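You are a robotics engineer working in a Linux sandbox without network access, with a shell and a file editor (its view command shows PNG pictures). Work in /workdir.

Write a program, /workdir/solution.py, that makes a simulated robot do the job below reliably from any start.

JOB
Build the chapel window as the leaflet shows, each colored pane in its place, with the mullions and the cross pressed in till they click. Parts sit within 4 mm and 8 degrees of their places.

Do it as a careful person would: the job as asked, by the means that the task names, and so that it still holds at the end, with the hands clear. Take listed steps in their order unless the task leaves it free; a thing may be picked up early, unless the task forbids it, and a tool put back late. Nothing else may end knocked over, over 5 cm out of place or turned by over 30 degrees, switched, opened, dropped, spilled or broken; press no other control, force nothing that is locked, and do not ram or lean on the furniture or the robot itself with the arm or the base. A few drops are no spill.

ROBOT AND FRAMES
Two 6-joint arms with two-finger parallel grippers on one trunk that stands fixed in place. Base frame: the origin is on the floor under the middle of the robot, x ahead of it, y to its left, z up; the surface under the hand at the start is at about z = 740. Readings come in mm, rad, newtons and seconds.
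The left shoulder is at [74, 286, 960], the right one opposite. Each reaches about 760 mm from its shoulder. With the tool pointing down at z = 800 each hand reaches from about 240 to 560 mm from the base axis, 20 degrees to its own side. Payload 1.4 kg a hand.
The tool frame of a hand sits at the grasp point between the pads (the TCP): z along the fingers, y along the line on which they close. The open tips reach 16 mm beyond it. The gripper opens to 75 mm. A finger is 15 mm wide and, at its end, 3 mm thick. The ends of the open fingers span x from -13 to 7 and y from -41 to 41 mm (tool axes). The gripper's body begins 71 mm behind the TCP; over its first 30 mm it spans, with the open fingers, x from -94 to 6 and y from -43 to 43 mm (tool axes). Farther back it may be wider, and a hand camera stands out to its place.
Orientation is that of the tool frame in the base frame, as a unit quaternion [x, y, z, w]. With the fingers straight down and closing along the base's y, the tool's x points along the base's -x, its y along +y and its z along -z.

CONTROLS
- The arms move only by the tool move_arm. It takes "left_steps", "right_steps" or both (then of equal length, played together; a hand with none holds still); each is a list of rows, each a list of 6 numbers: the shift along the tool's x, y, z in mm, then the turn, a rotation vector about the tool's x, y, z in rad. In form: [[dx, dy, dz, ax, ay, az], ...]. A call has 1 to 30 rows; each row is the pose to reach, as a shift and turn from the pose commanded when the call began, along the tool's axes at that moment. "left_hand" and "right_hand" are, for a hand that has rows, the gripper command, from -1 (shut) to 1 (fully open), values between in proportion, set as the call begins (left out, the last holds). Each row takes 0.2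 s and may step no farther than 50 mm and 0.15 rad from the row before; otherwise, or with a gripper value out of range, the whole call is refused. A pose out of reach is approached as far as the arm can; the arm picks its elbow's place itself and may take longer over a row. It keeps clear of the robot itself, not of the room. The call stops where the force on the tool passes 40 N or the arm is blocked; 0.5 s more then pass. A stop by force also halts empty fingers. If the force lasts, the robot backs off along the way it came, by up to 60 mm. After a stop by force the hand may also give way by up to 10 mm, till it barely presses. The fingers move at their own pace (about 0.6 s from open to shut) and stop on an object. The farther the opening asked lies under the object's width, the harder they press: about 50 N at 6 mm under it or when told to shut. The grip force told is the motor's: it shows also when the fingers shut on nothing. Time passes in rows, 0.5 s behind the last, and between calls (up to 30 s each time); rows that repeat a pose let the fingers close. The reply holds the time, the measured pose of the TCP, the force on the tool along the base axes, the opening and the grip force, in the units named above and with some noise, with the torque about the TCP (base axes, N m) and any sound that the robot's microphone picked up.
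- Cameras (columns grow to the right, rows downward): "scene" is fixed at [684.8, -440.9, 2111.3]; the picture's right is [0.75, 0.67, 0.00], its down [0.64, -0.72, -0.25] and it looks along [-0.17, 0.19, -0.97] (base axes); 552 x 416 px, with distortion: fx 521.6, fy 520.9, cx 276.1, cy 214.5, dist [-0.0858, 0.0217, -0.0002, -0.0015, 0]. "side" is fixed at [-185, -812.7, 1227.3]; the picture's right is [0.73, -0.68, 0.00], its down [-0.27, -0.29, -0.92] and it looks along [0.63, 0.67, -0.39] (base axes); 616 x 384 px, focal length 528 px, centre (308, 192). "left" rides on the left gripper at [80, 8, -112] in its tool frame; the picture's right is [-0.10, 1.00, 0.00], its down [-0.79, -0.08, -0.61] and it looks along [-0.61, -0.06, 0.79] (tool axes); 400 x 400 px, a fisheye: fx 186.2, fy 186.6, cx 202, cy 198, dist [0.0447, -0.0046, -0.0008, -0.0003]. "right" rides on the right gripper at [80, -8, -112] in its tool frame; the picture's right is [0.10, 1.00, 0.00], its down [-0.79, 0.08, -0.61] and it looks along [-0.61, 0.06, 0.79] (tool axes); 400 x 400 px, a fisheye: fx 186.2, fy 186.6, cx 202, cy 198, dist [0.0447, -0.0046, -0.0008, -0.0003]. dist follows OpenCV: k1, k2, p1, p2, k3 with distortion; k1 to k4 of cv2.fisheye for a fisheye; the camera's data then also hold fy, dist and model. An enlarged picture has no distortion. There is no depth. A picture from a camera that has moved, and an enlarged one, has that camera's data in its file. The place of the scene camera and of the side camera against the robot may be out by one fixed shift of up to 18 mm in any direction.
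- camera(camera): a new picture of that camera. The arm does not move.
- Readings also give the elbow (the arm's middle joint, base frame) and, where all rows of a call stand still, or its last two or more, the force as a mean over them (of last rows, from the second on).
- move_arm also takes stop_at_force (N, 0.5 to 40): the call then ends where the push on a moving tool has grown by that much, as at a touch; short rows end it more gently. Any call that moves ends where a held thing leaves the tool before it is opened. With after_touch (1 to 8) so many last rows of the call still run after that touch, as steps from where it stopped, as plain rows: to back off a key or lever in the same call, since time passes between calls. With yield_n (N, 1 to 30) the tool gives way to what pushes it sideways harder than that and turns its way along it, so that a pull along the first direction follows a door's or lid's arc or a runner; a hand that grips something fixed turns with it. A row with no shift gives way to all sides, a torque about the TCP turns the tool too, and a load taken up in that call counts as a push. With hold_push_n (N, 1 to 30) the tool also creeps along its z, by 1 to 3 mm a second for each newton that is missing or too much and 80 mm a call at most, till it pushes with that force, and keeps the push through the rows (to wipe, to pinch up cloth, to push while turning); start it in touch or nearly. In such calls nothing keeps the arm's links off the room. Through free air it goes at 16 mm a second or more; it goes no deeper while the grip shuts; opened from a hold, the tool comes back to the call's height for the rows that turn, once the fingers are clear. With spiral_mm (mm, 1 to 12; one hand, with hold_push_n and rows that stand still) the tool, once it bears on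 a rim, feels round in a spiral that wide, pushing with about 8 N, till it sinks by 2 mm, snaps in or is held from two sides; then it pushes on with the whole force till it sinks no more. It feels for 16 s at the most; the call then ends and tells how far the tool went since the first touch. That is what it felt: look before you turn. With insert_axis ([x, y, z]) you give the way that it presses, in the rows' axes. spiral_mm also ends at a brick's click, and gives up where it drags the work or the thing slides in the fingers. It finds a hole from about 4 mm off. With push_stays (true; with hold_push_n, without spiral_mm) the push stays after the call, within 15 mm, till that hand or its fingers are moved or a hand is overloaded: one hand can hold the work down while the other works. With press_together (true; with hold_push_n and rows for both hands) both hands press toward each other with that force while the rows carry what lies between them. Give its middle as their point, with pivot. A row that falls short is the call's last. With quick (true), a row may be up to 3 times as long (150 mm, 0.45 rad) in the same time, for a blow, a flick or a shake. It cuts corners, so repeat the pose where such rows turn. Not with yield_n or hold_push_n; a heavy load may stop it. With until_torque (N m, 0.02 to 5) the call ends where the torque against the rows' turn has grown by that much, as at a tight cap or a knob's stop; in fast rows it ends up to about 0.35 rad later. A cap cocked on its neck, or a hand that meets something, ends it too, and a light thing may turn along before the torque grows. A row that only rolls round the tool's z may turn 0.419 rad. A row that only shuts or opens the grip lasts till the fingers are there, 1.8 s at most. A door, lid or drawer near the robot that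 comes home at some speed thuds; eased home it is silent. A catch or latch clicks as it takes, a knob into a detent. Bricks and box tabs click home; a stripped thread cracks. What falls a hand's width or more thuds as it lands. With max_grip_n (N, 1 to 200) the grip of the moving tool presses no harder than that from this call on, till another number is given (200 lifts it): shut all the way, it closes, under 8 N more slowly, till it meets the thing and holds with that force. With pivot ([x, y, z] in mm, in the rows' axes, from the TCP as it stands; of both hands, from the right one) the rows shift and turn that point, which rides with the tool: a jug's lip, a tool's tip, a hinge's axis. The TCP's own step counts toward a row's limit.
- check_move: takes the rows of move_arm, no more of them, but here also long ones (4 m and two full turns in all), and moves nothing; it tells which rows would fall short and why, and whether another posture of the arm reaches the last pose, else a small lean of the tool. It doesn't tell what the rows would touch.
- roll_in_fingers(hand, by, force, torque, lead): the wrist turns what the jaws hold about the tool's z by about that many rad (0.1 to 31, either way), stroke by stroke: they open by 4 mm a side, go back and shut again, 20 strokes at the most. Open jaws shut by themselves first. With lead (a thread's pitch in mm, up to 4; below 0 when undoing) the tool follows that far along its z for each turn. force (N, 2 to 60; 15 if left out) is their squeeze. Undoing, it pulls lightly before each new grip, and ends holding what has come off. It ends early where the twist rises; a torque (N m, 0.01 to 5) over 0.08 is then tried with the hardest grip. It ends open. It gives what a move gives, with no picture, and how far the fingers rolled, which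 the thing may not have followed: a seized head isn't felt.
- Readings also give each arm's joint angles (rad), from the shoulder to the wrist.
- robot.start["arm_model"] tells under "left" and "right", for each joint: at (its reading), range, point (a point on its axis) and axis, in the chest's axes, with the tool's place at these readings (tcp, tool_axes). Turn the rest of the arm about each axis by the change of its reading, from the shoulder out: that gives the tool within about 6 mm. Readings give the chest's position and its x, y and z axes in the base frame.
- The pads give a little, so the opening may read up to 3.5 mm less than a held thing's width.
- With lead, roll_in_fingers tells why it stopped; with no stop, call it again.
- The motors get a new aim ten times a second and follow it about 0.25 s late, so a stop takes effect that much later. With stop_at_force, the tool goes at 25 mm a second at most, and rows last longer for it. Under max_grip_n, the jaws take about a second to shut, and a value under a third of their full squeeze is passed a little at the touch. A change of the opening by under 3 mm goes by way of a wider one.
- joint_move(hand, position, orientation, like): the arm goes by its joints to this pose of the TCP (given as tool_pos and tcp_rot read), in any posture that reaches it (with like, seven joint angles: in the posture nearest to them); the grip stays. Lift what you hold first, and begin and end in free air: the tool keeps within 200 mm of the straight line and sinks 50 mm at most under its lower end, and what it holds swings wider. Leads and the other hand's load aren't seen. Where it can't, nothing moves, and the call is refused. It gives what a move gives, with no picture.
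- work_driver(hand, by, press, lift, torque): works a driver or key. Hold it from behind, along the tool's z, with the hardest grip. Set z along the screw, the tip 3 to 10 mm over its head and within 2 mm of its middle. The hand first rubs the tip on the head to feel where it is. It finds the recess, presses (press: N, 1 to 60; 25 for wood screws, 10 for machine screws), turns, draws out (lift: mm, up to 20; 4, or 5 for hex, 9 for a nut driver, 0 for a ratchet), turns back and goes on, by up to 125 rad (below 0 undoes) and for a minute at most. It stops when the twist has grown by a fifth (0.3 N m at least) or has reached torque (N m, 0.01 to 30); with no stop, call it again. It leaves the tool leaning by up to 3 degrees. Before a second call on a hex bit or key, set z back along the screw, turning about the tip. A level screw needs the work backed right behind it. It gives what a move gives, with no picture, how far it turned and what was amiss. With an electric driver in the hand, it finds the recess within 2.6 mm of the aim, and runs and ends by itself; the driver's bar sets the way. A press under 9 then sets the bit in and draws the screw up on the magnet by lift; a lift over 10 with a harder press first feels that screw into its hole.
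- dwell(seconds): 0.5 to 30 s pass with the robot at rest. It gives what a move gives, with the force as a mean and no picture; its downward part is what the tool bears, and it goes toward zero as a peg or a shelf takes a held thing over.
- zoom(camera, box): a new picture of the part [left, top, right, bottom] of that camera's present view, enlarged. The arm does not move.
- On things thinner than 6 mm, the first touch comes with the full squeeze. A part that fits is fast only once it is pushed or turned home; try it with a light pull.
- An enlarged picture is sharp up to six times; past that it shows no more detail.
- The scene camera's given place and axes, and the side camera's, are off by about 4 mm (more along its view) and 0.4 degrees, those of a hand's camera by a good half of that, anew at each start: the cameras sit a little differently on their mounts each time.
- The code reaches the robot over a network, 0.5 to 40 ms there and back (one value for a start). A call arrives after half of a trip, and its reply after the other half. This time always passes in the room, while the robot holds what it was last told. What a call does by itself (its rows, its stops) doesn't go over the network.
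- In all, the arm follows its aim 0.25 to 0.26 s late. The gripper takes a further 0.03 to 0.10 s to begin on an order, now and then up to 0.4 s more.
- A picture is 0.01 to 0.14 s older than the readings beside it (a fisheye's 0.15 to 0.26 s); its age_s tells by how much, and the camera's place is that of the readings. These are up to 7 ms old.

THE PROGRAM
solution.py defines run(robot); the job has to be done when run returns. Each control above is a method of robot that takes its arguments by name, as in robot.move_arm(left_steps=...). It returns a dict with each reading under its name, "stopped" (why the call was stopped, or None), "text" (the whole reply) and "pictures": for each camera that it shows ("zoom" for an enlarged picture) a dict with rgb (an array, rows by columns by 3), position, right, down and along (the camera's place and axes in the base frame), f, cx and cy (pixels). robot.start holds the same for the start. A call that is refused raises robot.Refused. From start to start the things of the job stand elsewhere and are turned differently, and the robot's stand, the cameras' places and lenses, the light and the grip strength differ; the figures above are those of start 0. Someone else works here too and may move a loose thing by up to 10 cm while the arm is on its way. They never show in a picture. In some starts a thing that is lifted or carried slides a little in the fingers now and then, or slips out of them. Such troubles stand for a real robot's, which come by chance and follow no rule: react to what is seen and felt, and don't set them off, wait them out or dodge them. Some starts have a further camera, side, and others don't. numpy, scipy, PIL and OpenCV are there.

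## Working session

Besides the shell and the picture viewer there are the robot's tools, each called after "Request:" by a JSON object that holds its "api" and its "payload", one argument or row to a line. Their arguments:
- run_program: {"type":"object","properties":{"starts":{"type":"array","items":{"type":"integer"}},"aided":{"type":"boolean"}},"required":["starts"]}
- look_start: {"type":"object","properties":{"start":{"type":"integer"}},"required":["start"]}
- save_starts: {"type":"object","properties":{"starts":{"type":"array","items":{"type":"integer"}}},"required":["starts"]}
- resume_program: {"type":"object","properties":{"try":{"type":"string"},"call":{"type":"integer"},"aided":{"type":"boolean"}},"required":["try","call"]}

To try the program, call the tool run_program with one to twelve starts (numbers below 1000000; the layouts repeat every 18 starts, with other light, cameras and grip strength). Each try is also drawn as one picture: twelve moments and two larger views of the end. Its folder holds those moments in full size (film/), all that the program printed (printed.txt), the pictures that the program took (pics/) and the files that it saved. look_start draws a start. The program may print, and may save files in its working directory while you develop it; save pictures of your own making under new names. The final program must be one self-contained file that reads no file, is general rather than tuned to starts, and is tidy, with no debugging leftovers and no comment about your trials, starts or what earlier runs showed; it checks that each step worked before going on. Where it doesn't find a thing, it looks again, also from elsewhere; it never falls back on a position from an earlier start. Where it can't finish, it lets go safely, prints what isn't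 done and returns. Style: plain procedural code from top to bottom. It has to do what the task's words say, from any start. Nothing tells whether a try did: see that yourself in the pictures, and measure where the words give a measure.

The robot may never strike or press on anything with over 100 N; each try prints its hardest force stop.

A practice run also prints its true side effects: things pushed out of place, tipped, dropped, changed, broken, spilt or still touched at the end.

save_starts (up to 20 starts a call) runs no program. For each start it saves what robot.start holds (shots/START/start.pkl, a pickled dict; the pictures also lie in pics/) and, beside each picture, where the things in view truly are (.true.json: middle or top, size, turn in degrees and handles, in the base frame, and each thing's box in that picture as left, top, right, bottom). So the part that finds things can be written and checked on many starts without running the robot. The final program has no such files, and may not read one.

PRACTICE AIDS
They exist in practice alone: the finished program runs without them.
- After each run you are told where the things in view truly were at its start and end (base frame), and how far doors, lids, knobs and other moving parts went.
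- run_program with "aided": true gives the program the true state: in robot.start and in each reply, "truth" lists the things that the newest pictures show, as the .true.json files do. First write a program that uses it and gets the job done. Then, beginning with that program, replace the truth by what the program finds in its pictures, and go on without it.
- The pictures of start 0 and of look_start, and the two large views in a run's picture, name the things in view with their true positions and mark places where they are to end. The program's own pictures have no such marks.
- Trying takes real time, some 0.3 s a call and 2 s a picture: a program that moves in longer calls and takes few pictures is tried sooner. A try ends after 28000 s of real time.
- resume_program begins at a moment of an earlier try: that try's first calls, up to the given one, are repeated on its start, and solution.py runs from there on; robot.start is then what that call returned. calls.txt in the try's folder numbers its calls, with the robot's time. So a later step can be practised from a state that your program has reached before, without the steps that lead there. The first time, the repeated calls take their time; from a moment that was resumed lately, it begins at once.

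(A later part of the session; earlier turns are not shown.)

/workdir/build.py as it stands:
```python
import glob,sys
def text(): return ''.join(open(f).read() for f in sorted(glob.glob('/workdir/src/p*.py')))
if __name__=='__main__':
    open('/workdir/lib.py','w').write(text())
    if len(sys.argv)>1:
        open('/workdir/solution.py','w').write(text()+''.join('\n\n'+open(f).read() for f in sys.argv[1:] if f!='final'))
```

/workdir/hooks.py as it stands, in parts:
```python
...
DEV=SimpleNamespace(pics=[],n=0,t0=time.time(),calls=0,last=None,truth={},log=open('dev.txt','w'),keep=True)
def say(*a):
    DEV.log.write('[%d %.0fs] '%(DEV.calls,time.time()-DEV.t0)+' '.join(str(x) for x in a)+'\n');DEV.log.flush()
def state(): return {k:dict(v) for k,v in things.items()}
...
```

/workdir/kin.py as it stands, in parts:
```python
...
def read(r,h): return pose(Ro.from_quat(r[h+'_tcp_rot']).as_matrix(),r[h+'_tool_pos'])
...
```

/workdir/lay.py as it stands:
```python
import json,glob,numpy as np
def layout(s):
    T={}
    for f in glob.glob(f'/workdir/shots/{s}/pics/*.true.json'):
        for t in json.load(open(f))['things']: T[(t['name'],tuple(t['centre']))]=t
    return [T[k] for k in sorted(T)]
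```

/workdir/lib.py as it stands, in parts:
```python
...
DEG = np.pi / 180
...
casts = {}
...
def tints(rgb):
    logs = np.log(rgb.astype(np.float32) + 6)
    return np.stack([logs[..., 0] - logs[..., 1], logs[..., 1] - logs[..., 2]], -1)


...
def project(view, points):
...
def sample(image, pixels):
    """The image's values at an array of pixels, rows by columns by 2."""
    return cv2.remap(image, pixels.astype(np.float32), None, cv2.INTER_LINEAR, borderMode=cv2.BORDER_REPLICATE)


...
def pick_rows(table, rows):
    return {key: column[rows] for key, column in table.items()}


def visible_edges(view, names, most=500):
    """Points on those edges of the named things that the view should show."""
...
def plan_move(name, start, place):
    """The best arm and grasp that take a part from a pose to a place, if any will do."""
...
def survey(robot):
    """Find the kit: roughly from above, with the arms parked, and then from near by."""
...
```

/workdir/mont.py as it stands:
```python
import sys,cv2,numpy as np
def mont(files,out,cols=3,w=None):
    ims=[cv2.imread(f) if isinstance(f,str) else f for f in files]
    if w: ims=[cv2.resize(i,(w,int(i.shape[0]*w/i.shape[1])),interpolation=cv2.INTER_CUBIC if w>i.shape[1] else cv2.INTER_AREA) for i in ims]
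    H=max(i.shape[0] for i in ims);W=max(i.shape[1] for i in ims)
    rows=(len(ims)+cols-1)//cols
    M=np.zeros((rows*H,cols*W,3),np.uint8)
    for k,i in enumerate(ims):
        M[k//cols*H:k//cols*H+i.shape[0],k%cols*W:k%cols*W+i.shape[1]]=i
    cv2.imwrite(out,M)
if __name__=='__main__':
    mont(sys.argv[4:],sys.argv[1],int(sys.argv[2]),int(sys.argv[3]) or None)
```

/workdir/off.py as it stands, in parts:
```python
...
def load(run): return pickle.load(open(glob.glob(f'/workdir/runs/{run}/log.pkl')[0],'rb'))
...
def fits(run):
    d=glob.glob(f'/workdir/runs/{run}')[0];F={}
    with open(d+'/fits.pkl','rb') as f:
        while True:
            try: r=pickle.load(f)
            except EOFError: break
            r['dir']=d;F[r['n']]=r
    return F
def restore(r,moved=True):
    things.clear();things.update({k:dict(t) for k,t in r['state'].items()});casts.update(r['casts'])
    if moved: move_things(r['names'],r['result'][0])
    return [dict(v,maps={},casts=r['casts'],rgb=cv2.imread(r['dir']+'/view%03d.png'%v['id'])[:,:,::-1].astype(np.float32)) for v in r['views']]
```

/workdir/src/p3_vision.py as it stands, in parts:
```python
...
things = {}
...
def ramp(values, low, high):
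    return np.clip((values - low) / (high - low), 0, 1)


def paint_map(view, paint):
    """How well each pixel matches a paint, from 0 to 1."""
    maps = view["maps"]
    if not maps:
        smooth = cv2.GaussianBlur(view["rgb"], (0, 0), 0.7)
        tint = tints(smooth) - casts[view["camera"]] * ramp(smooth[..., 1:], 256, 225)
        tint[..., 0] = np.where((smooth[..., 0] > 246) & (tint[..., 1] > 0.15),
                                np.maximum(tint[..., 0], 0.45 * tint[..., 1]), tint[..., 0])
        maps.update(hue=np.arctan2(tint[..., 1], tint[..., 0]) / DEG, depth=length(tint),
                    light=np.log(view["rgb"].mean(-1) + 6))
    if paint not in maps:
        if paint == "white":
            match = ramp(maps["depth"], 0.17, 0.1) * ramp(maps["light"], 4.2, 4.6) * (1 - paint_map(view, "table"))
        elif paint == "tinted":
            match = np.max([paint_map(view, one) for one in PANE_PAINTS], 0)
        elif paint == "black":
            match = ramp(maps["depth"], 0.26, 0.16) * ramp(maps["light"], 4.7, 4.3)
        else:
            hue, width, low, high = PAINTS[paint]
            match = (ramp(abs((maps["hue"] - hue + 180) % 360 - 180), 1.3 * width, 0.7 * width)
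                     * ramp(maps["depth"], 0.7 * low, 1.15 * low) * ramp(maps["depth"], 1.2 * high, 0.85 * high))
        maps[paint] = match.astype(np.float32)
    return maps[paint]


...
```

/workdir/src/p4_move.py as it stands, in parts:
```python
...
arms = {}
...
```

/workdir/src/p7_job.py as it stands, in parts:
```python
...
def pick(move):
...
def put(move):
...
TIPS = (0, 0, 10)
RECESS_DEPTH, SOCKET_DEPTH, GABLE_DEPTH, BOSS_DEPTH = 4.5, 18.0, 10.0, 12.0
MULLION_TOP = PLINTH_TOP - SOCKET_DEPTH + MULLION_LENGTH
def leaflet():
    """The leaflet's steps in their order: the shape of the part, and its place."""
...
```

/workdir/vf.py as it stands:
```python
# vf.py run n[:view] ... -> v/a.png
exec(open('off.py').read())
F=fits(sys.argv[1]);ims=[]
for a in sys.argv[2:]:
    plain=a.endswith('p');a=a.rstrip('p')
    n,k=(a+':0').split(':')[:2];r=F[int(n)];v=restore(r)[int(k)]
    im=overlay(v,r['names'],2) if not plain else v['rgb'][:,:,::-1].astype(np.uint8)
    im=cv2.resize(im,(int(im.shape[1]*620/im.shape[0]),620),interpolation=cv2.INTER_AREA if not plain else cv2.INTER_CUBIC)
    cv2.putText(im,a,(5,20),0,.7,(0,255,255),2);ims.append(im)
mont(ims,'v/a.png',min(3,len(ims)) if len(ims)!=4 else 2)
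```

```bash
cd /workdir; tail -n +21 runs/017_start0/dev.txt | cut -c1-170; tail -n +21 runs/017_start7/dev.txt | cut -c1-170
```

```text
[41 112s]   fit#12 light 1 1 found 0.73 move [ 0.2 -3.1  1. ] [-0.2  0.1  0.6]
[45 118s] closed 35.9 [-0.08 -0.02 -0.11  0.   -0.    0.  ]
[47 123s]   fit#13 light 1 1 found 0.93 move [-1.9  0.3  0.2] [-0.8  1.1  0. ]
[49 128s]   fit#14 light 1 1 found 0.61 move [-0.3 -0.4  0.3] [ 1.2 -1.  -0.2]
[49 129s]   fit#15 plinth 1 found 0.97 move [-1.7  3.4 -2.3] [ 0.4 -0.1 -0.1]
[52 133s]   fit#16 light 1 2 found 0.29 move [-0.2  0.1  0.2] [0.  0.3 0.1]
[52 133s] Traceback (most recent call last):
  File "solution.py", line 1246, in run
    try: f(Spy(robot))
         ~^^^^^^^^^^^^
  File "solution.py", line 1262, in run
    pick(move);put(move)
               ~~~^^^^^^
  File "solution.py", line 1151, in put
    check_grip(arm, views, 0.5)
    ~~~~~~~~~~^^^^^^^^^^^^^^^^^
  File "solution.py", line 1103, in check_grip
    raise Trouble(f"{arm.held} is not seen in the hand")
<run_path>.Trouble: light 1 is not seen in the hand

[25 70s]   fit#12 light 2 1 found 0.68 move [2.7 1.8 0.4] [-0.   0.1  0.2]
[29 75s] closed 36.2 [-0.34 -0.65  0.36 -0.    0.   -0.  ]
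[31 78s]   fit#13 light 2 1 found 0.95 move [ 1.6  2.  -2.8] [-1.3  1.  -0.1]
[35 93s]   fit#14 light 2 1 found 0.81 move [0.2 0.9 0.3] [-0.3  0.7  0.1]
[35 93s]   fit#15 plinth 1 found 1.00 move [ 0.2  2.6 -0.5] [-0.2  0.6 -1.3]
[40 102s]   fit#16 light 2 2 found 0.47 move [ 0.1 -0.1  0.1] [ 0.3 -0.4  0.1]
[40 102s]   fit#17 plinth 2 found 0.97 move [-1.9 -2.5  0.8] [-0.2  0.4 -0.2]
[40 102s] hover [-1.46 -1.84  6.23]
[44 110s] at 2.0 [-0.32  0.28  2.16] [ 0.8 -0.7  0.1]
[45 111s] at -1.0 [-0.36  0.35 -1.47] [-2.7  1.1 -0.8]
[46 113s] at -4.0 [ 0.05 -0.21 -3.92] [ 1.3 -1.3 -0.2]
[47 115s] down [0.43 0.38 0.98] [-2.8  1.  -0.6]
[48 116s] push 3 [ 0.4  -0.67 -1.43] [0.13 0.18 0.09] [ 0.6 -0.6  2.1] 
[52 123s]   fit#18 plinth 1 found 0.95 move [-0.4  0.6 -1.2] [ 0.   0.1 -0.1]
[53 124s]   fit#19 light 2 2 found 0.88 move [-0.8  0.4 -0.3] [-0.5  0.1  0. ]
[53 124s] placed light 2 [ 0.56 -0.71 -0.27  0.01 -0.    0.  ]
[53 125s] ===== light cost 0.17453292519943298 0.5s
[53 125s] light 1 left 38 tilt 32.000000000000014
[55 131s]   fit#20 light 1 1 found 0.90 move [ 1.1 -0.9  4. ] [-0.3 -0.5  0.1]
[63 141s] closed 36.1 [ 1.49  0.23  0.79 -0.    0.   -0.  ]
[65 146s]   fit#21 light 1 1 found 0.89 move [ 0.3 -0.5 -1.3] [ 1.1  0.8 -0.3]
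[67 154s]   fit#22 light 1 1 found 0.29 move [-0.3 -1.2 -0.3] [ 3.7 -0.   0. ]
[67 154s] Traceback (most recent call last):
  File "solution.py", line 1246, in run
    try: f(Spy(robot))
         ~^^^^^^^^^^^^
  File "solution.py", line 1262, in run
    pick(move);put(move)
               ~~~^^^^^^
  File "solution.py", line 1144, in put
    check_grip(arm, [view])
    ~~~~~~~~~~^^^^^^^^^^^^^
  File "solution.py", line 1103, in check_grip
    raise Trouble(f"{arm.held} is not seen in the hand")
<run_path>.Trouble: light 1 is not seen in the hand
```

```bash
cd /workdir; python3 vf.py 017_start0 16 16:1 12; cp v/a.png v/b.png; python3 vf.py 017_start7 22 16:1 19:1; python3 mont.py v/a.png 1 0 v/b.png v/a.png; cat > t17.py <<'E'
exec(open('off.py').read())
for run,ns in (('017_start0',(12,13,14,16)),('017_start7',(12,13,14,16,19,20,21,22))):
    F=fits(run)
    for n in ns:
        for v in restore(F[n]):
            e=visible_edges(v,F[n]['names']);e=pick_rows(e,~e['crease']);u=project(v,e['at'])-2*e['normal']
            c=sample(v['rgb'],u[None])[0];t=tints(c)-casts[v['camera']]
            print(run,n,len(u),'tint',np.percentile(t,(15,50,85),0).T.round(2).tolist(),'lum',np.percentile(c.mean(1),(15,50,85)).round(),casts[v['camera']])
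E
python3 t17.py | sed 's/0000000[0-9]*//g; s/9999999[0-9]*//g'
```

```text
017_start0 12 47 tint [[0.0, 0.01, 0.02], [0.02, 0.03, 0.04]] lum [ 77. 110. 183.] [0.01  0.001]
017_start0 13 42 tint [[0.01, 0.02, 0.05], [0.02, 0.03, 0.07]] lum [ 99. 128. 149.] [0.01  0.001]
017_start0 14 43 tint [[0.03, 0.07, 0.09], [0.05, 0.09, 0.12]] lum [111. 132. 148.] [0.01  0.001]
017_start0 16 42 tint [[0.04, 0.08, 0.09], [0.06, 0.11, 0.13]] lum [ 97. 111. 122.] [0.01  0.001]
017_start0 16 53 tint [[0.09, 0.11, 0.13], [0.13, 0.16, 0.18]] lum [128. 139. 162.] [0.01  0.001]
017_start7 12 50 tint [[0.01, 0.02, 0.03], [0.02, 0.03, 0.04]] lum [ 76. 152. 175.] [0.043 0.045]
017_start7 13 39 tint [[0.01, 0.01, 0.05], [0.01, 0.03, 0.06]] lum [ 85. 103. 122.] [0.043 0.045]
017_start7 14 37 tint [[0.06, 0.07, 0.09], [0.07, 0.09, 0.11]] lum [105. 144. 150.] [0.043 0.045]
017_start7 16 39 tint [[0.07, 0.08, 0.09], [0.08, 0.11, 0.11]] lum [103. 122. 125.] [0.043 0.045]
017_start7 16 52 tint [[0.06, 0.12, 0.14], [0.09, 0.15, 0.18]] lum [104. 118. 136.] [0.043 0.045]
017_start7 19 21 tint [[0.04, 0.05, 0.06], [0.06, 0.07, 0.09]] lum [165. 183. 190.] [0.043 0.045]
017_start7 19 47 tint [[0.05, 0.06, 0.08], [0.07, 0.07, 0.1]] lum [135. 159. 165.] [0.043 0.045]
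017_start7 20 51 tint [[0.01, 0.02, 0.03], [0.04, 0.05, 0.06]] lum [104. 122. 170.] [0.043 0.045]
017_start7 21 39 tint [[0.02, 0.03, 0.04], [0.04, 0.06, 0.09]] lum [103. 136. 147.] [0.043 0.045]
017_start7 22 39 tint [[0.04, 0.08, 0.09], [0.08, 0.12, 0.13]] lum [101. 120. 133.] [0.043 0.045]
```

View /workdir/v/a.png

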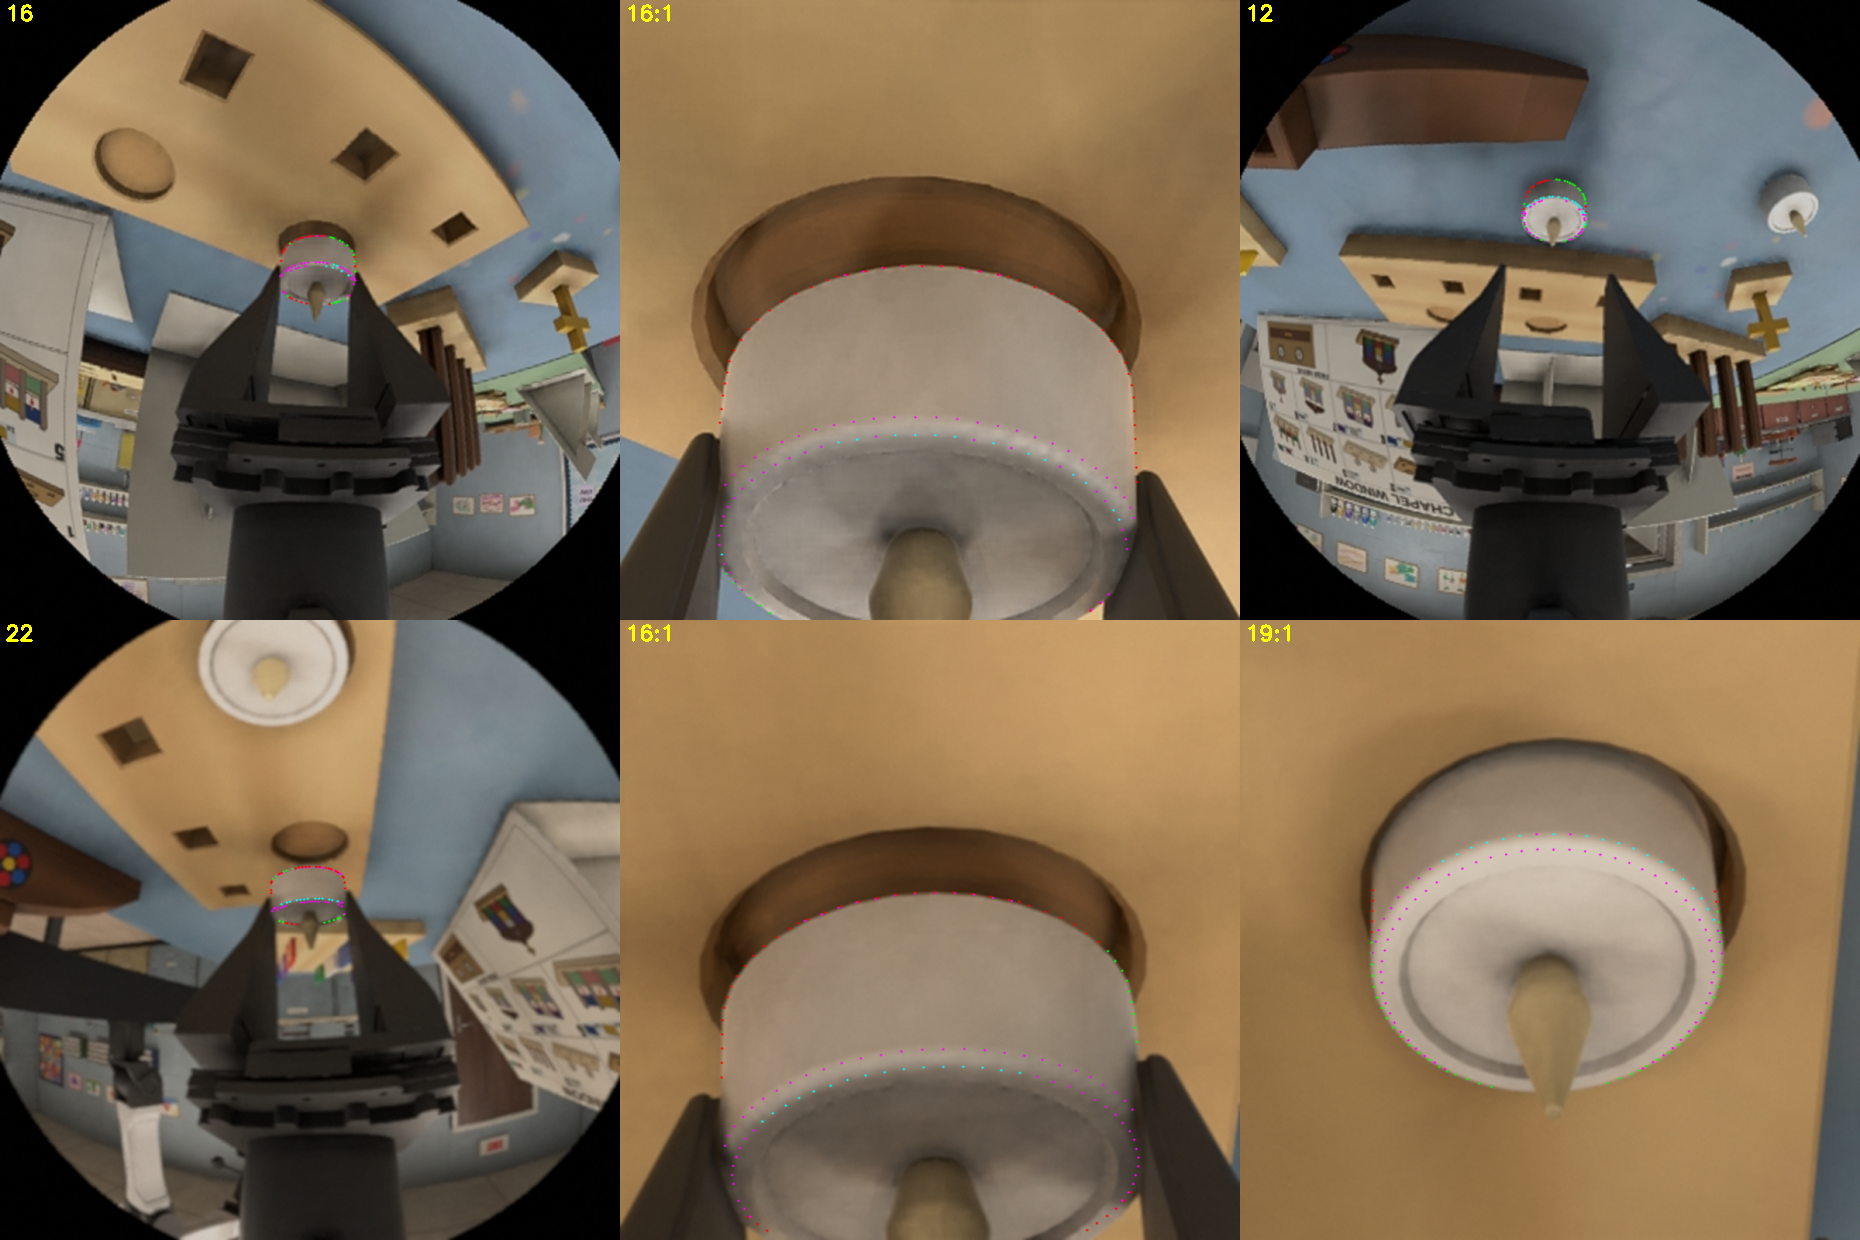

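```bash
cd /workdir; python3 - <<'E'
p='src/p3_vision.py';s=open(p).read()
s=s.replace('''            match = ramp(maps["depth"], 0.17, 0.1) * ramp(maps["light"], 4.2, 4.6) * (1 - paint_map(view, "table"))''','''            shaded = 0.14 * ramp(maps["light"], 5.35, 5.1)
            match = (ramp(maps["depth"] - shaded, 0.18, 0.11) * ramp(maps["light"], 4.0, 4.4)
                     * (1 - paint_map(view, "table")))''')
open(p,'w').write(s)
p='src/p7_job.py';s=open(p).read()
s=s.replace("BOSS_DEPTH = 4.5,","BOSS_DEPTH = 6.0,")
open(p,'w').write(s)
E
cat >> hooks.py <<'E'
def checkpoint(k):
    A={h:{a:b for a,b in vars(x).items() if a!='robot'} for h,x in arms.items()}
    pickle.dump((state(),vars(belief),A,dict(casts),DEV.calls),open('ck%02d.pkl'%k,'wb'));say('checkpoint',k,'call',DEV.calls)
def resume(robot,path):
    st,b,A,c,DEV.calls=pickle.load(open(path,'rb'));things.update(st);vars(belief).update(b);casts.update(c)
    for h in A: arms[h]=SimpleNamespace(robot=robot,**A[h])
E
cat > e3.py <<'E'
FROM=None
@guarded
def run(robot):
    if FROM: resume(robot,'/workdir/runs/%s/ck%02d.pkl'%FROM)
    else: survey(robot)
    for k,(shape_name,place) in enumerate(leaflet()):
        if FROM and k<FROM[1]: continue
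        checkpoint(k)
        names=[n for n,t in things.items() if t['shape']==shape_name and t['base']!='plinth']
        t=time.time();move=min((plan_move(n,things[n]['pose'],place) for n in names),key=lambda m:m.cost)
        say('=====',shape_name,'cost %.2f'%move.cost,'%.1fs'%(time.time()-t))
        if not np.isfinite(move.cost): continue
        say(move.name,move.arm.hand,move.width,'tilt %.0f'%(np.arccos(-move.grasp[2,2])/DEG))
        pick(move);put(move)
E
python3 build.py hooks.py e3.py
```

```text
(no output)
```

Request:
{"api": "run_program", "payload": {
  "starts": [7],
  "aided": true
}}

```text
start 7: the program ran to its end; ended at 298 s after 139 calls; force stops 1, the hardest at 40 N; side effects: cw post3 is still touched; picture: runs/018_start7/film.png
truly, at the start (base frame, mm): window plinth middle [388.0, -7.0, 752.0], turned -95.0 degrees; flameless tea light middle [281.0, 317.0, 758.0], turned 64.0 degrees; flameless tea light middle [548.0, 62.0, 758.0], turned 148.0 degrees; green pane middle [363.0, -426.0, 766.0], turned -111.0 degrees; red pane middle [352.0, -261.0, 766.0], turned -111.0 degrees; green pane middle [455.0, -382.0, 766.0], turned -111.0 degrees; blue pane middle [297.0, -401.0, 766.0], turned -111.0 degrees; yellow pane middle [483.0, -312.0, 766.0], turned -111.0 degrees; blue pane middle [417.0, -287.0, 766.0], turned -111.0 degrees; purple pane middle [428.0, -452.0, 766.0], turned -111.0 degrees; white pane middle [390.0, -357.0, 766.0], turned -111.0 degrees; purple pane middle [325.0, -331.0, 766.0], turned -111.0 degrees; window gable middle [220.0, 3.0, 775.0], turned 103.0 degrees; grooved mullion middle [460.0, 394.0, 820.0], turned -91.0 degrees; grooved mullion middle [460.0, 338.0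, 820.0], turned -91.0 degrees; grooved mullion middle [459.0, 282.0, 820.0], turned -91.0 degrees
truly, at the end (base frame, mm): window plinth middle [384.0, -8.0, 752.0], turned -94.0 degrees; flameless tea light middle [418.0, 40.0, 776.0], turned -90.0 degrees; flameless tea light middle [411.0, -60.0, 776.0], turned 94.0 degrees; green pane middle [363.0, -426.0, 766.0], turned -111.0 degrees; red pane middle [352.0, -261.0, 766.0], turned -111.0 degrees; green pane middle [455.0, -382.0, 766.0], turned -111.0 degrees; blue pane middle [297.0, -401.0, 766.0], turned -111.0 degrees; yellow pane middle [483.0, -312.0, 766.0], turned -111.0 degrees; blue pane middle [417.0, -287.0, 766.0], turned -111.0 degrees; purple pane middle [428.0, -452.0, 766.0], turned -111.0 degrees; white pane middle [390.0, -357.0, 766.0], turned -111.0 degrees; purple pane middle [325.0, -331.0, 766.0], turned -111.0 degrees; window gable middle [220.0, 3.0, 775.0], turned 103.0 degrees; grooved mullion middle [460.0, 394.0, 820.0], turned -91.0 degrees; grooved mullion middle [460.0, 338.0, 820.0], turned -91.0 degrees; grooved mullion middle [459.0, 282.0, 820.0], turned -91.0 degrees
plinth True
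pane rack True
[1.   0.65 0.74 0.93 0.95 0.8  1.   1.   0.83]
mullion rack True
gable True
holder True
light 1 True
light 2 True
```

```bash
cd /workdir; sed -n '/checkpoint 2/,$p' runs/018_start7/dev.txt | cut -c1-150 | head -90
```

```text
[87 267s] checkpoint 2 call 87
[87 267s] ===== mullion cost 0.03 0.4s
[87 267s] mullion 1 left 16 tilt 24
[90 279s]   fit#28 mullion rack 1 found 0.90 move [ 0.2  1.1 -1. ] [ 0.5  0.2 -0.7]
[90 279s]   fit#29 mullion 1 1 found 0.90 move [ 0.1  0.2 -0. ] [ 0.2 -0.6 -1.7]
[93 289s] closed 15.2 [ 0.41  0.59  0.46 -0.    0.   -0.  ]
[95 296s]   fit#30 mullion 1 1 found 0.82 move [ 3.2 -0.3  0. ] [-0.3 -2.  -2. ]
[97 305s]   fit#31 mullion 1 1 found 0.85 move [ 2.  -0.4  0.5] [-0.   0.1  0.3]
[97 306s]   fit#32 plinth 1 found 0.97 move [ 1.4  3.8 -0.4] [0.1 0.  0.4]
[107 338s]   fit#33 mullion 1 2 found 0.83 move [-0.4  0.2  0. ] [ 0.6  3.3 -0. ]
[107 338s]   fit#34 plinth 2 found 0.96 move [-0.7 -2.8  1.4] [-0.2 -0.1 -0.2]
[107 338s] hover [4.03 6.39 8.02]
[115 369s] at 2.0 [-1.22 -4.4   5.75] [-1.1  1.2  4.8]
[117 378s]    !! move_arm snap None
[123 397s]    !! move_arm pop None
[123 397s] at -1.0 [-0.8   0.98 -6.17] [ 1.2 -0.3  0.7]
[130 416s] at -4.0 [-0.97  0.23 -4.66] [-2.   0.   1.1]
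[131 422s]    !! move_arm snap None
[131 422s] down [ 0.07 -2.31  8.94] [-0.6 -0.3  9.7]
[132 425s] push 3 [ 0.04 -2.26  7.97] [ 0.08 -0.37 -0.3 ] [-1.3  0.6 13.3] 
[133 429s] push 6 [ 0.23 -1.65  7.37] [ 0.07 -0.32 -0.14] [-2.7  2.1 15.7] 
[134 432s] push 9 [ 0.43 -1.31  6.79] [ 0.06 -0.3  -0.14] [-2.   1.8 20.1] 
[135 436s] push 12 [ 0.95 -1.16  6.61] [-0.03 -0.3  -0.12] [-2.9  2.  20.6] 
[136 439s] push 15 [ 1.32 -0.49  5.76] [-0.08 -0.22 -0.09] [-1.1  1.7 23.8] 
[137 443s] push 18 [3.93 3.05 1.88] [-0.54  0.41  0.09] [-1.9  2.  24.1] 
[138 447s] push 21 [4.32 3.35 1.54] [-0.61  0.46  0.11] [-2.5  3.2 26.8] 
[139 450s]    !! move_arm None stopped in row 5 (left hand): the force on the tool passed its limit at 40 N (the readings are from after the stop); th
[139 450s] Traceback (most recent call last):
  File "solution.py", line 1248, in run
    try: f(Spy(robot))
         ~^^^^^^^^^^^^
  File "solution.py", line 1273, in run
    pick(move);put(move)
               ~~~^^^^^^
  File "solution.py", line 1168, in put
    drive(arm, [joints_for(arm.hand, goal(-1))], push)
    ~~~~~^^^^^^^^^^^^^^^^^^^^^^^^^^^^^^^^^^^^^^^^^^^^^
  File "solution.py", line 693, in drive
    send(arm, np.array([take_up, *aims, aims[-1], aims[-1], rest]) + bearing(arm, push), **options)
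    ~~~~^^^^^^^^^^^^^^^^^^^^^^^^^^^^^^^^^^^^^^^^^^^^^^^^^^^^^^^^^^^^^^^^^^^^^^^^^^^^^^^^^^^^^^^^^^^
  File "solution.py", line 659, in send
    raise Trouble(f"the {arm.hand} arm stopped: {reply['stopped'] or 'out of reach'}")
<run_path>.Trouble: the left arm stopped: stopped in row 5 (left hand): the force on the tool passed its limit at 40 N (the readings are from after th
```

```bash
cd /workdir && ls && wc -l src/*.py hooks.py e3.py
```

```text
__pycache__
a1.py
build.py
c0.py
dev.py
e1.py
e2.py
e3.py
hooks.py
k0.py
kin.py
lay.py
lib.py
mont.py
off.py
pics
plot.py
reach.py
rect.py
runs
shots
solution.py
src
start0
summ.py
t1.py
t10.py
t11.py
t12.py
t13.py
t14.py
t15.py
t16.py
t17.py
t2.py
t3.py
t4.py
t5.py
t6.py
t7.py
t8.py
t9.py
v
vf.py
  136 src/p1_arm.py
  128 src/p2_shapes.py
  324 src/p3_vision.py
  148 src/p4_move.py
  163 src/p5_plan.py
  184 src/p6_look.py
  120 src/p7_job.py
   52 hooks.py
   14 e3.py
 1269 total
```

```bash
cd /workdir && cat src/p1_arm.py src/p2_shapes.py
```

```text
"""Build the chapel window: tea lights, mullions, three rows of panes, gable, cross.

Every part is found in the pictures by fitting a model of its edges. The camera on the hand then
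guides the hand to the part and the part to its place. Lengths are in mm, angles in rad, and
poses are 4 x 4 matrices in the base frame.
"""
import itertools
from types import SimpleNamespace

import cv2
import numpy as np
from scipy.optimize import linear_sum_assignment
from scipy.spatial import ConvexHull
from scipy.spatial.transform import Rotation

X, Y, Z = 0, 1, 2
DEG = np.pi / 180
TABLE = 740.0


# ---------------------------------------------------------------- poses

def shift(x=0.0, y=0.0, z=0.0):
    x, y, z = np.broadcast_arrays(x, y, z)
    pose = np.tile(np.eye(4), x.shape + (1, 1))
    pose[..., :3, 3] = np.stack([x, y, z], -1)
    return pose


def turn(axis, angle):
    i, j = (axis + 1) % 3, (axis + 2) % 3
    pose = np.tile(np.eye(4), np.shape(angle) + (1, 1))
    pose[..., i, i] = pose[..., j, j] = np.cos(angle)
    pose[..., j, i] = np.sin(angle)
    pose[..., i, j] = -np.sin(angle)
    return pose


def inverse(pose):
    return np.linalg.inv(pose)


def apply(pose, points):
    return np.asarray(points, float) @ pose[..., :3, :3].swapaxes(-1, -2) + pose[..., None, :3, 3]


def from_step(step):
    """The pose for a shift and a rotation vector."""
    pose = shift(*step[:3])
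    pose[:3, :3] = Rotation.from_rotvec(step[3:]).as_matrix()
    return pose


def step_between(first, second):
    """Shift and rotation vector from one pose to another, along the axes of the first."""
    pose = inverse(first) @ second
    return np.concatenate([pose[..., :3, 3], Rotation.from_matrix(pose[..., :3, :3]).as_rotvec()], -1)


def length(vectors):
    return np.linalg.norm(vectors, axis=-1)


def unit(vectors):
    return vectors / (length(vectors)[..., None] + 1e-12)


def heading(pose):
    return np.arctan2(pose[1, 0], pose[0, 0])


def on_table(x, y, yaw):
    return shift(x, y, TABLE) @ turn(Z, yaw)


# ---------------------------------------------------------------- the arms' geometry

SIDE = {"left": 1.0, "right": -1.0}
OTHER = {"left": "right", "right": "left"}
LOWEST = np.array([-2.583, -1.536, 0.035, -1.536, 0.035, -2.059])
HIGHEST = np.array([3.019, 2.059, 3.054, 1.536, 3.107, 2.059])
DOWN = turn(Y, np.pi)
WRIST = np.array([-44.0, 0.0, -166.3])


def links(hand, joints):
    """The frames of the six joints and of the tool."""
    s, q = SIDE[hand], np.moveaxis(joints, -1, 0)
    steps = [shift(60, 300 * s, 960) @ turn(Z, -s * q[0]),
             shift(x=20) @ turn(Y, q[1]),
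             shift(z=264) @ turn(Y, q[2] - np.pi / 2),
             shift(245, 0, 60) @ turn(Y, q[3] - np.pi / 2),
             shift(z=-74) @ turn(X, s * (q[4] - np.pi / 2)),
             turn(Z, s * q[5]),
             DOWN @ shift(*-WRIST)]
    return list(itertools.accumulate(steps, np.matmul))


def tool_at(hand, joints):
    return links(hand, joints)[-1]


def jacobian(hand, joints, point):
    """How a point that rides on the tool shifts and turns with each joint."""
    s, frames = SIDE[hand], links(hand, joints)
    axes = np.array([f[:3, k] for f, k in zip(frames, (Z, Y, Y, Y, X, Z))])
    axes *= np.array([-s, 1, 1, 1, s, s])[:, None]
    origins = np.array([f[:3, 3] for f in frames[:6]])
    return np.vstack([np.cross(axes, point - origins).T, axes.T])


def joints_for(hand, pose):
    """The joint angles for a tool pose, NaN where it is out of reach."""
    s = SIDE[hand]
    wrist = apply(pose, [WRIST])[..., 0, :] - [60, 300 * s, 960]
    swing = np.arctan2(wrist[..., 1], wrist[..., 0])
    local = turn(Z, -swing) @ pose
    pitch = np.arctan2(-local[..., 2, 2], local[..., 0, 2])
    out = length(wrist[..., :2]) - 20 - 74 * np.cos(pitch)
    up = wrist[..., 2] + 74 * np.sin(pitch)
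    forearm = np.hypot(245, 60)
    cosine = (out ** 2 + up ** 2 - 264 ** 2 - forearm ** 2) / (2 * 264 * forearm)
    bend = np.arccos(np.where(abs(cosine) <= 1, cosine, np.nan))
    shoulder = np.arctan2(out, up) - np.arctan2(forearm * np.sin(bend), 264 + forearm * cosine)
    elbow = bend + np.arctan2(60, 245)
    rest = turn(Y, np.pi / 2 - pitch) @ local @ DOWN
    return np.stack([-s * swing, shoulder, elbow, pitch - shoulder - elbow + np.pi / 2,
                     np.pi / 2 + s * np.arctan2(-rest[..., 1, 2], rest[..., 2, 2]),
                     s * np.arctan2(-rest[..., 0, 1], rest[..., 0, 0])], -1)


def leeway(joints):
    """The least angle left to a joint's end, a stretched elbow or a folded wrist."""
    room = np.minimum(joints - LOWEST, HIGHEST - joints).min(-1)
    room = np.minimum(room, 0.5 * (joints[..., 2] - 0.5))
    return np.nan_to_num(np.minimum(room, 1.25 - abs(joints[..., 4] - np.pi / 2)), nan=-1.0)


# ---------------------------------------------------------------- shapes

OUTLINE, RIM, LIP = 0, 1, 2


def solid(points, paint, faint=False):
    """A convex solid with its planes and edges. A faint one hides things but is not looked for."""
    points = np.array(points, float)
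    planes = ConvexHull(points).equations
    planes = planes[~np.triu(length(planes[:, None] - planes) < 1e-3, 1).any(0)]
    lies_on = abs(points @ planes[:, :3].T + planes[:, 3]) < 0.01
    edges = []
    for a, b in itertools.combinations(range(len(planes)), 2):
        ends = points[lies_on[:, a] & lies_on[:, b]]
        if len(ends) > 1 and not faint:
            order = np.argsort(ends @ np.cross(planes[a, :3], planes[b, :3]))
            edges.append((ends[order[0]], ends[order[-1]], planes[a, :3], planes[b, :3], OUTLINE, paint))
    return {"points": points, "planes": planes, "edges": edges, "paint": paint}


def rectangle(wide, deep, z, x=0.0, y=0.0):
    return np.array([[x + a * wide / 2, y + b * deep / 2, z] for a, b in ((1, 1), (-1, 1), (-1, -1), (1, -1))])


def circle(radius, z, x=0.0, y=0.0, corners=24):
    angles = np.arange(corners) * 2 * np.pi / corners
    return np.stack([x + radius * np.cos(angles), y + radius * np.sin(angles), 0 * angles + z], -1)


def block(wide, deep, bottom, top, paint, x=0.0, y=0.0, faint=False):
    return solid([*rectangle(wide, deep, bottom, x, y), *rectangle(wide, deep, top, x, y)], paint, faint)


def slab(wide, deep, height, paint, chamfer=1.0):
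    """A block with its upper and lower edges broken."""
    rings = [(chamfer, 0), (0, chamfer), (0, height - chamfer), (chamfer, height)]
    return solid([p for inset, z in rings for p in rectangle(wide - 2 * inset, deep - 2 * inset, z)], paint)


def hole(outer, inner, paint):
    """The edges of a hole: its lip on the surface, and its rim below the chamfer."""
    up, edges = np.array([0, 0, 1.0]), []
    for a, b, c, d in zip(outer, np.roll(outer, -1, 0), inner, np.roll(inner, -1, 0)):
        chamfer, wall = unit(np.cross(b - a, c - a)), unit(np.cross(up, b - a))
        edges += [(a, b, up, chamfer, LIP, paint), (c, d, chamfer, wall, RIM, paint)]
    return edges


def shape(solids, holes=(), spacing=1.5):
    """Solids and holes, with points spread along all of their edges."""
    rows = []
    for a, b, first, second, kind, paint in [e for s in solids for e in s["edges"]] + sum(holes, []):
        count = max(1, int(length(b - a) / spacing))
        for part in (np.arange(count) + 0.5) / count:
            rows.append((a + (b - a) * part, unit(b - a), first, second, kind, paint,
                         min(part, 1 - part) * length(b - a) if length(b - a) > 6 else 3.0))
    keys = ("at", "along", "first", "second", "kind", "paint", "from_end")
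    return {"solids": solids, "points": np.vstack([s["points"] for s in solids]),
            "edges": {key: np.array([row[k] for row in rows]) for k, key in enumerate(keys)}}


PLINTH_TOP = 24.0
SOCKETS = [(x, -28.0) for x in (-96, -32, 32, 96)]
RECESSES = [(-50.0, 30.0), (50.0, 30.0)]
RACK_SOCKETS = [(x, 0.0) for x in (-84, -28, 28, 84)]
PANE_SLOTS = [(x, y) for y in (-70, 0, 70) for x in (-75, 0, 75)]
PANE_ROWS = [("green", "red", "green"), ("blue", "yellow", "blue"), ("purple", "white", "purple")]
PANE_PAINTS = ("green", "red", "blue", "yellow", "purple", "white")
RACK_FLOOR = 6.0
MULLION_LENGTH = 149.0
PANE_HEIGHT = 40.0
GABLE_TOP = 70.0


def socket(wide, deep, z, x, y, paint, chamfer=1.1):
    return hole(rectangle(wide + 2 * chamfer, deep + 2 * chamfer, z, x, y),
                rectangle(wide, deep, z - chamfer, x, y), paint)


def mullion_shape():
    solids = []
    for side in (1, -1):
        rings = [(13.0, 3.1, 7.5, 0.0), (16.0, 3.1, 9.0, 1.5), (16.0, 3.1, 9.0, 143.0), (13.0, 4.9, 7.5, 149.0)]
        solids.append(solid([p for wide, inner, outer, z in rings
                             for p in rectangle(wide, outer - inner, z, y=side * (inner + outer) / 2)], "brown"))
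    return shape(solids + [block(6, 12, 1, 145, "brown", faint=True)])


def gable_shape():
    arch = [(110, 0), (110, 18), (90, 31), (62, 43), (33, 51.5), (0, 58.5)]
    body = solid([(a * x, b * 15, z) for x, z in arch for a in (1, -1) for b in (1, -1) if x or a > 0], "brown")
    return shape([body, block(28, 28, 50, GABLE_TOP, "brown")], [socket(10.7, 10.7, GABLE_TOP, 0, 0, "brown", 1.4)])


def finger_shape(side):
    """A finger whose pad lies in the plane y = 0."""
    rings = [[(x, side * y, z) for x in (6, inner) for y in (0, thick)]
             for z, inner, thick in ((15.6, -7.4, 1.9), (-12, -27, 6.6), (-50, -53, 22.3), (-71, -70, 24))]
    return shape([solid(rings[k] + rings[k + 1], "black", faint=k == 2) for k in range(3)])


SHAPES = {
    "plinth": shape([slab(250, 125, PLINTH_TOP, "wood")],
                    [socket(16.7, 18.7, PLINTH_TOP, x, y, "wood") for x, y in SOCKETS]
                    + [hole(circle(21.5, PLINTH_TOP, x, y), circle(20.45, PLINTH_TOP - 1.2, x, y), "wood")
                       for x, y in RECESSES]),
    "mullion rack": shape([slab(220, 60, 26, "wood")], [socket(19.2, 21.2, 26, x, y, "wood") for x, y in RACK_SOCKETS]),
    "pane rack": shape([slab(235, 190, 22, "wood")]),
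    "holder": shape([slab(56, 56, 16, "wood")]),
    "light": shape([solid([*circle(18.5, 0), *circle(19, 0.5), *circle(19, 16), *circle(18, 17)], "white"),
                    block(8, 8, 17, 36, "flame", faint=True)]),
    "mullion": mullion_shape(),
    "gable": gable_shape(),
    "cross": shape([block(10, 10, 0, 66, "gold"), block(38, 9.9, 41, 51, "gold")], spacing=1.0),
    "stand": shape([block(421, 192, 0, 3, "white"),
                    solid([*rectangle(421, 3, 0, y=-94.5), *rectangle(421, 3, 270, y=54)], "white"),
                    solid([*rectangle(260, 180, 0), *rectangle(260, 2, 225, y=32)], "white", faint=True)], spacing=5),
    "shelf": shape([block(240, 856, 845, 895, "black", x=43, faint=True),
                    block(70, 70, 895, 1700, "black", x=-45, faint=True),
                    block(140, 140, 0, 845, "black", faint=True)]),
    "finger+": finger_shape(1),
    "finger-": finger_shape(-1),
    "palm": shape([block(100, 110, -170, -68, "black", x=-44, faint=True)]),
    **{paint + " pane": shape([block(56, 5, 0, PANE_HEIGHT, paint)]) for paint in (*PANE_PAINTS, "tinted")},
}
WEIGHTS = {"gable": 1.5, "mullion": 0.2, "light": 0.15}
```

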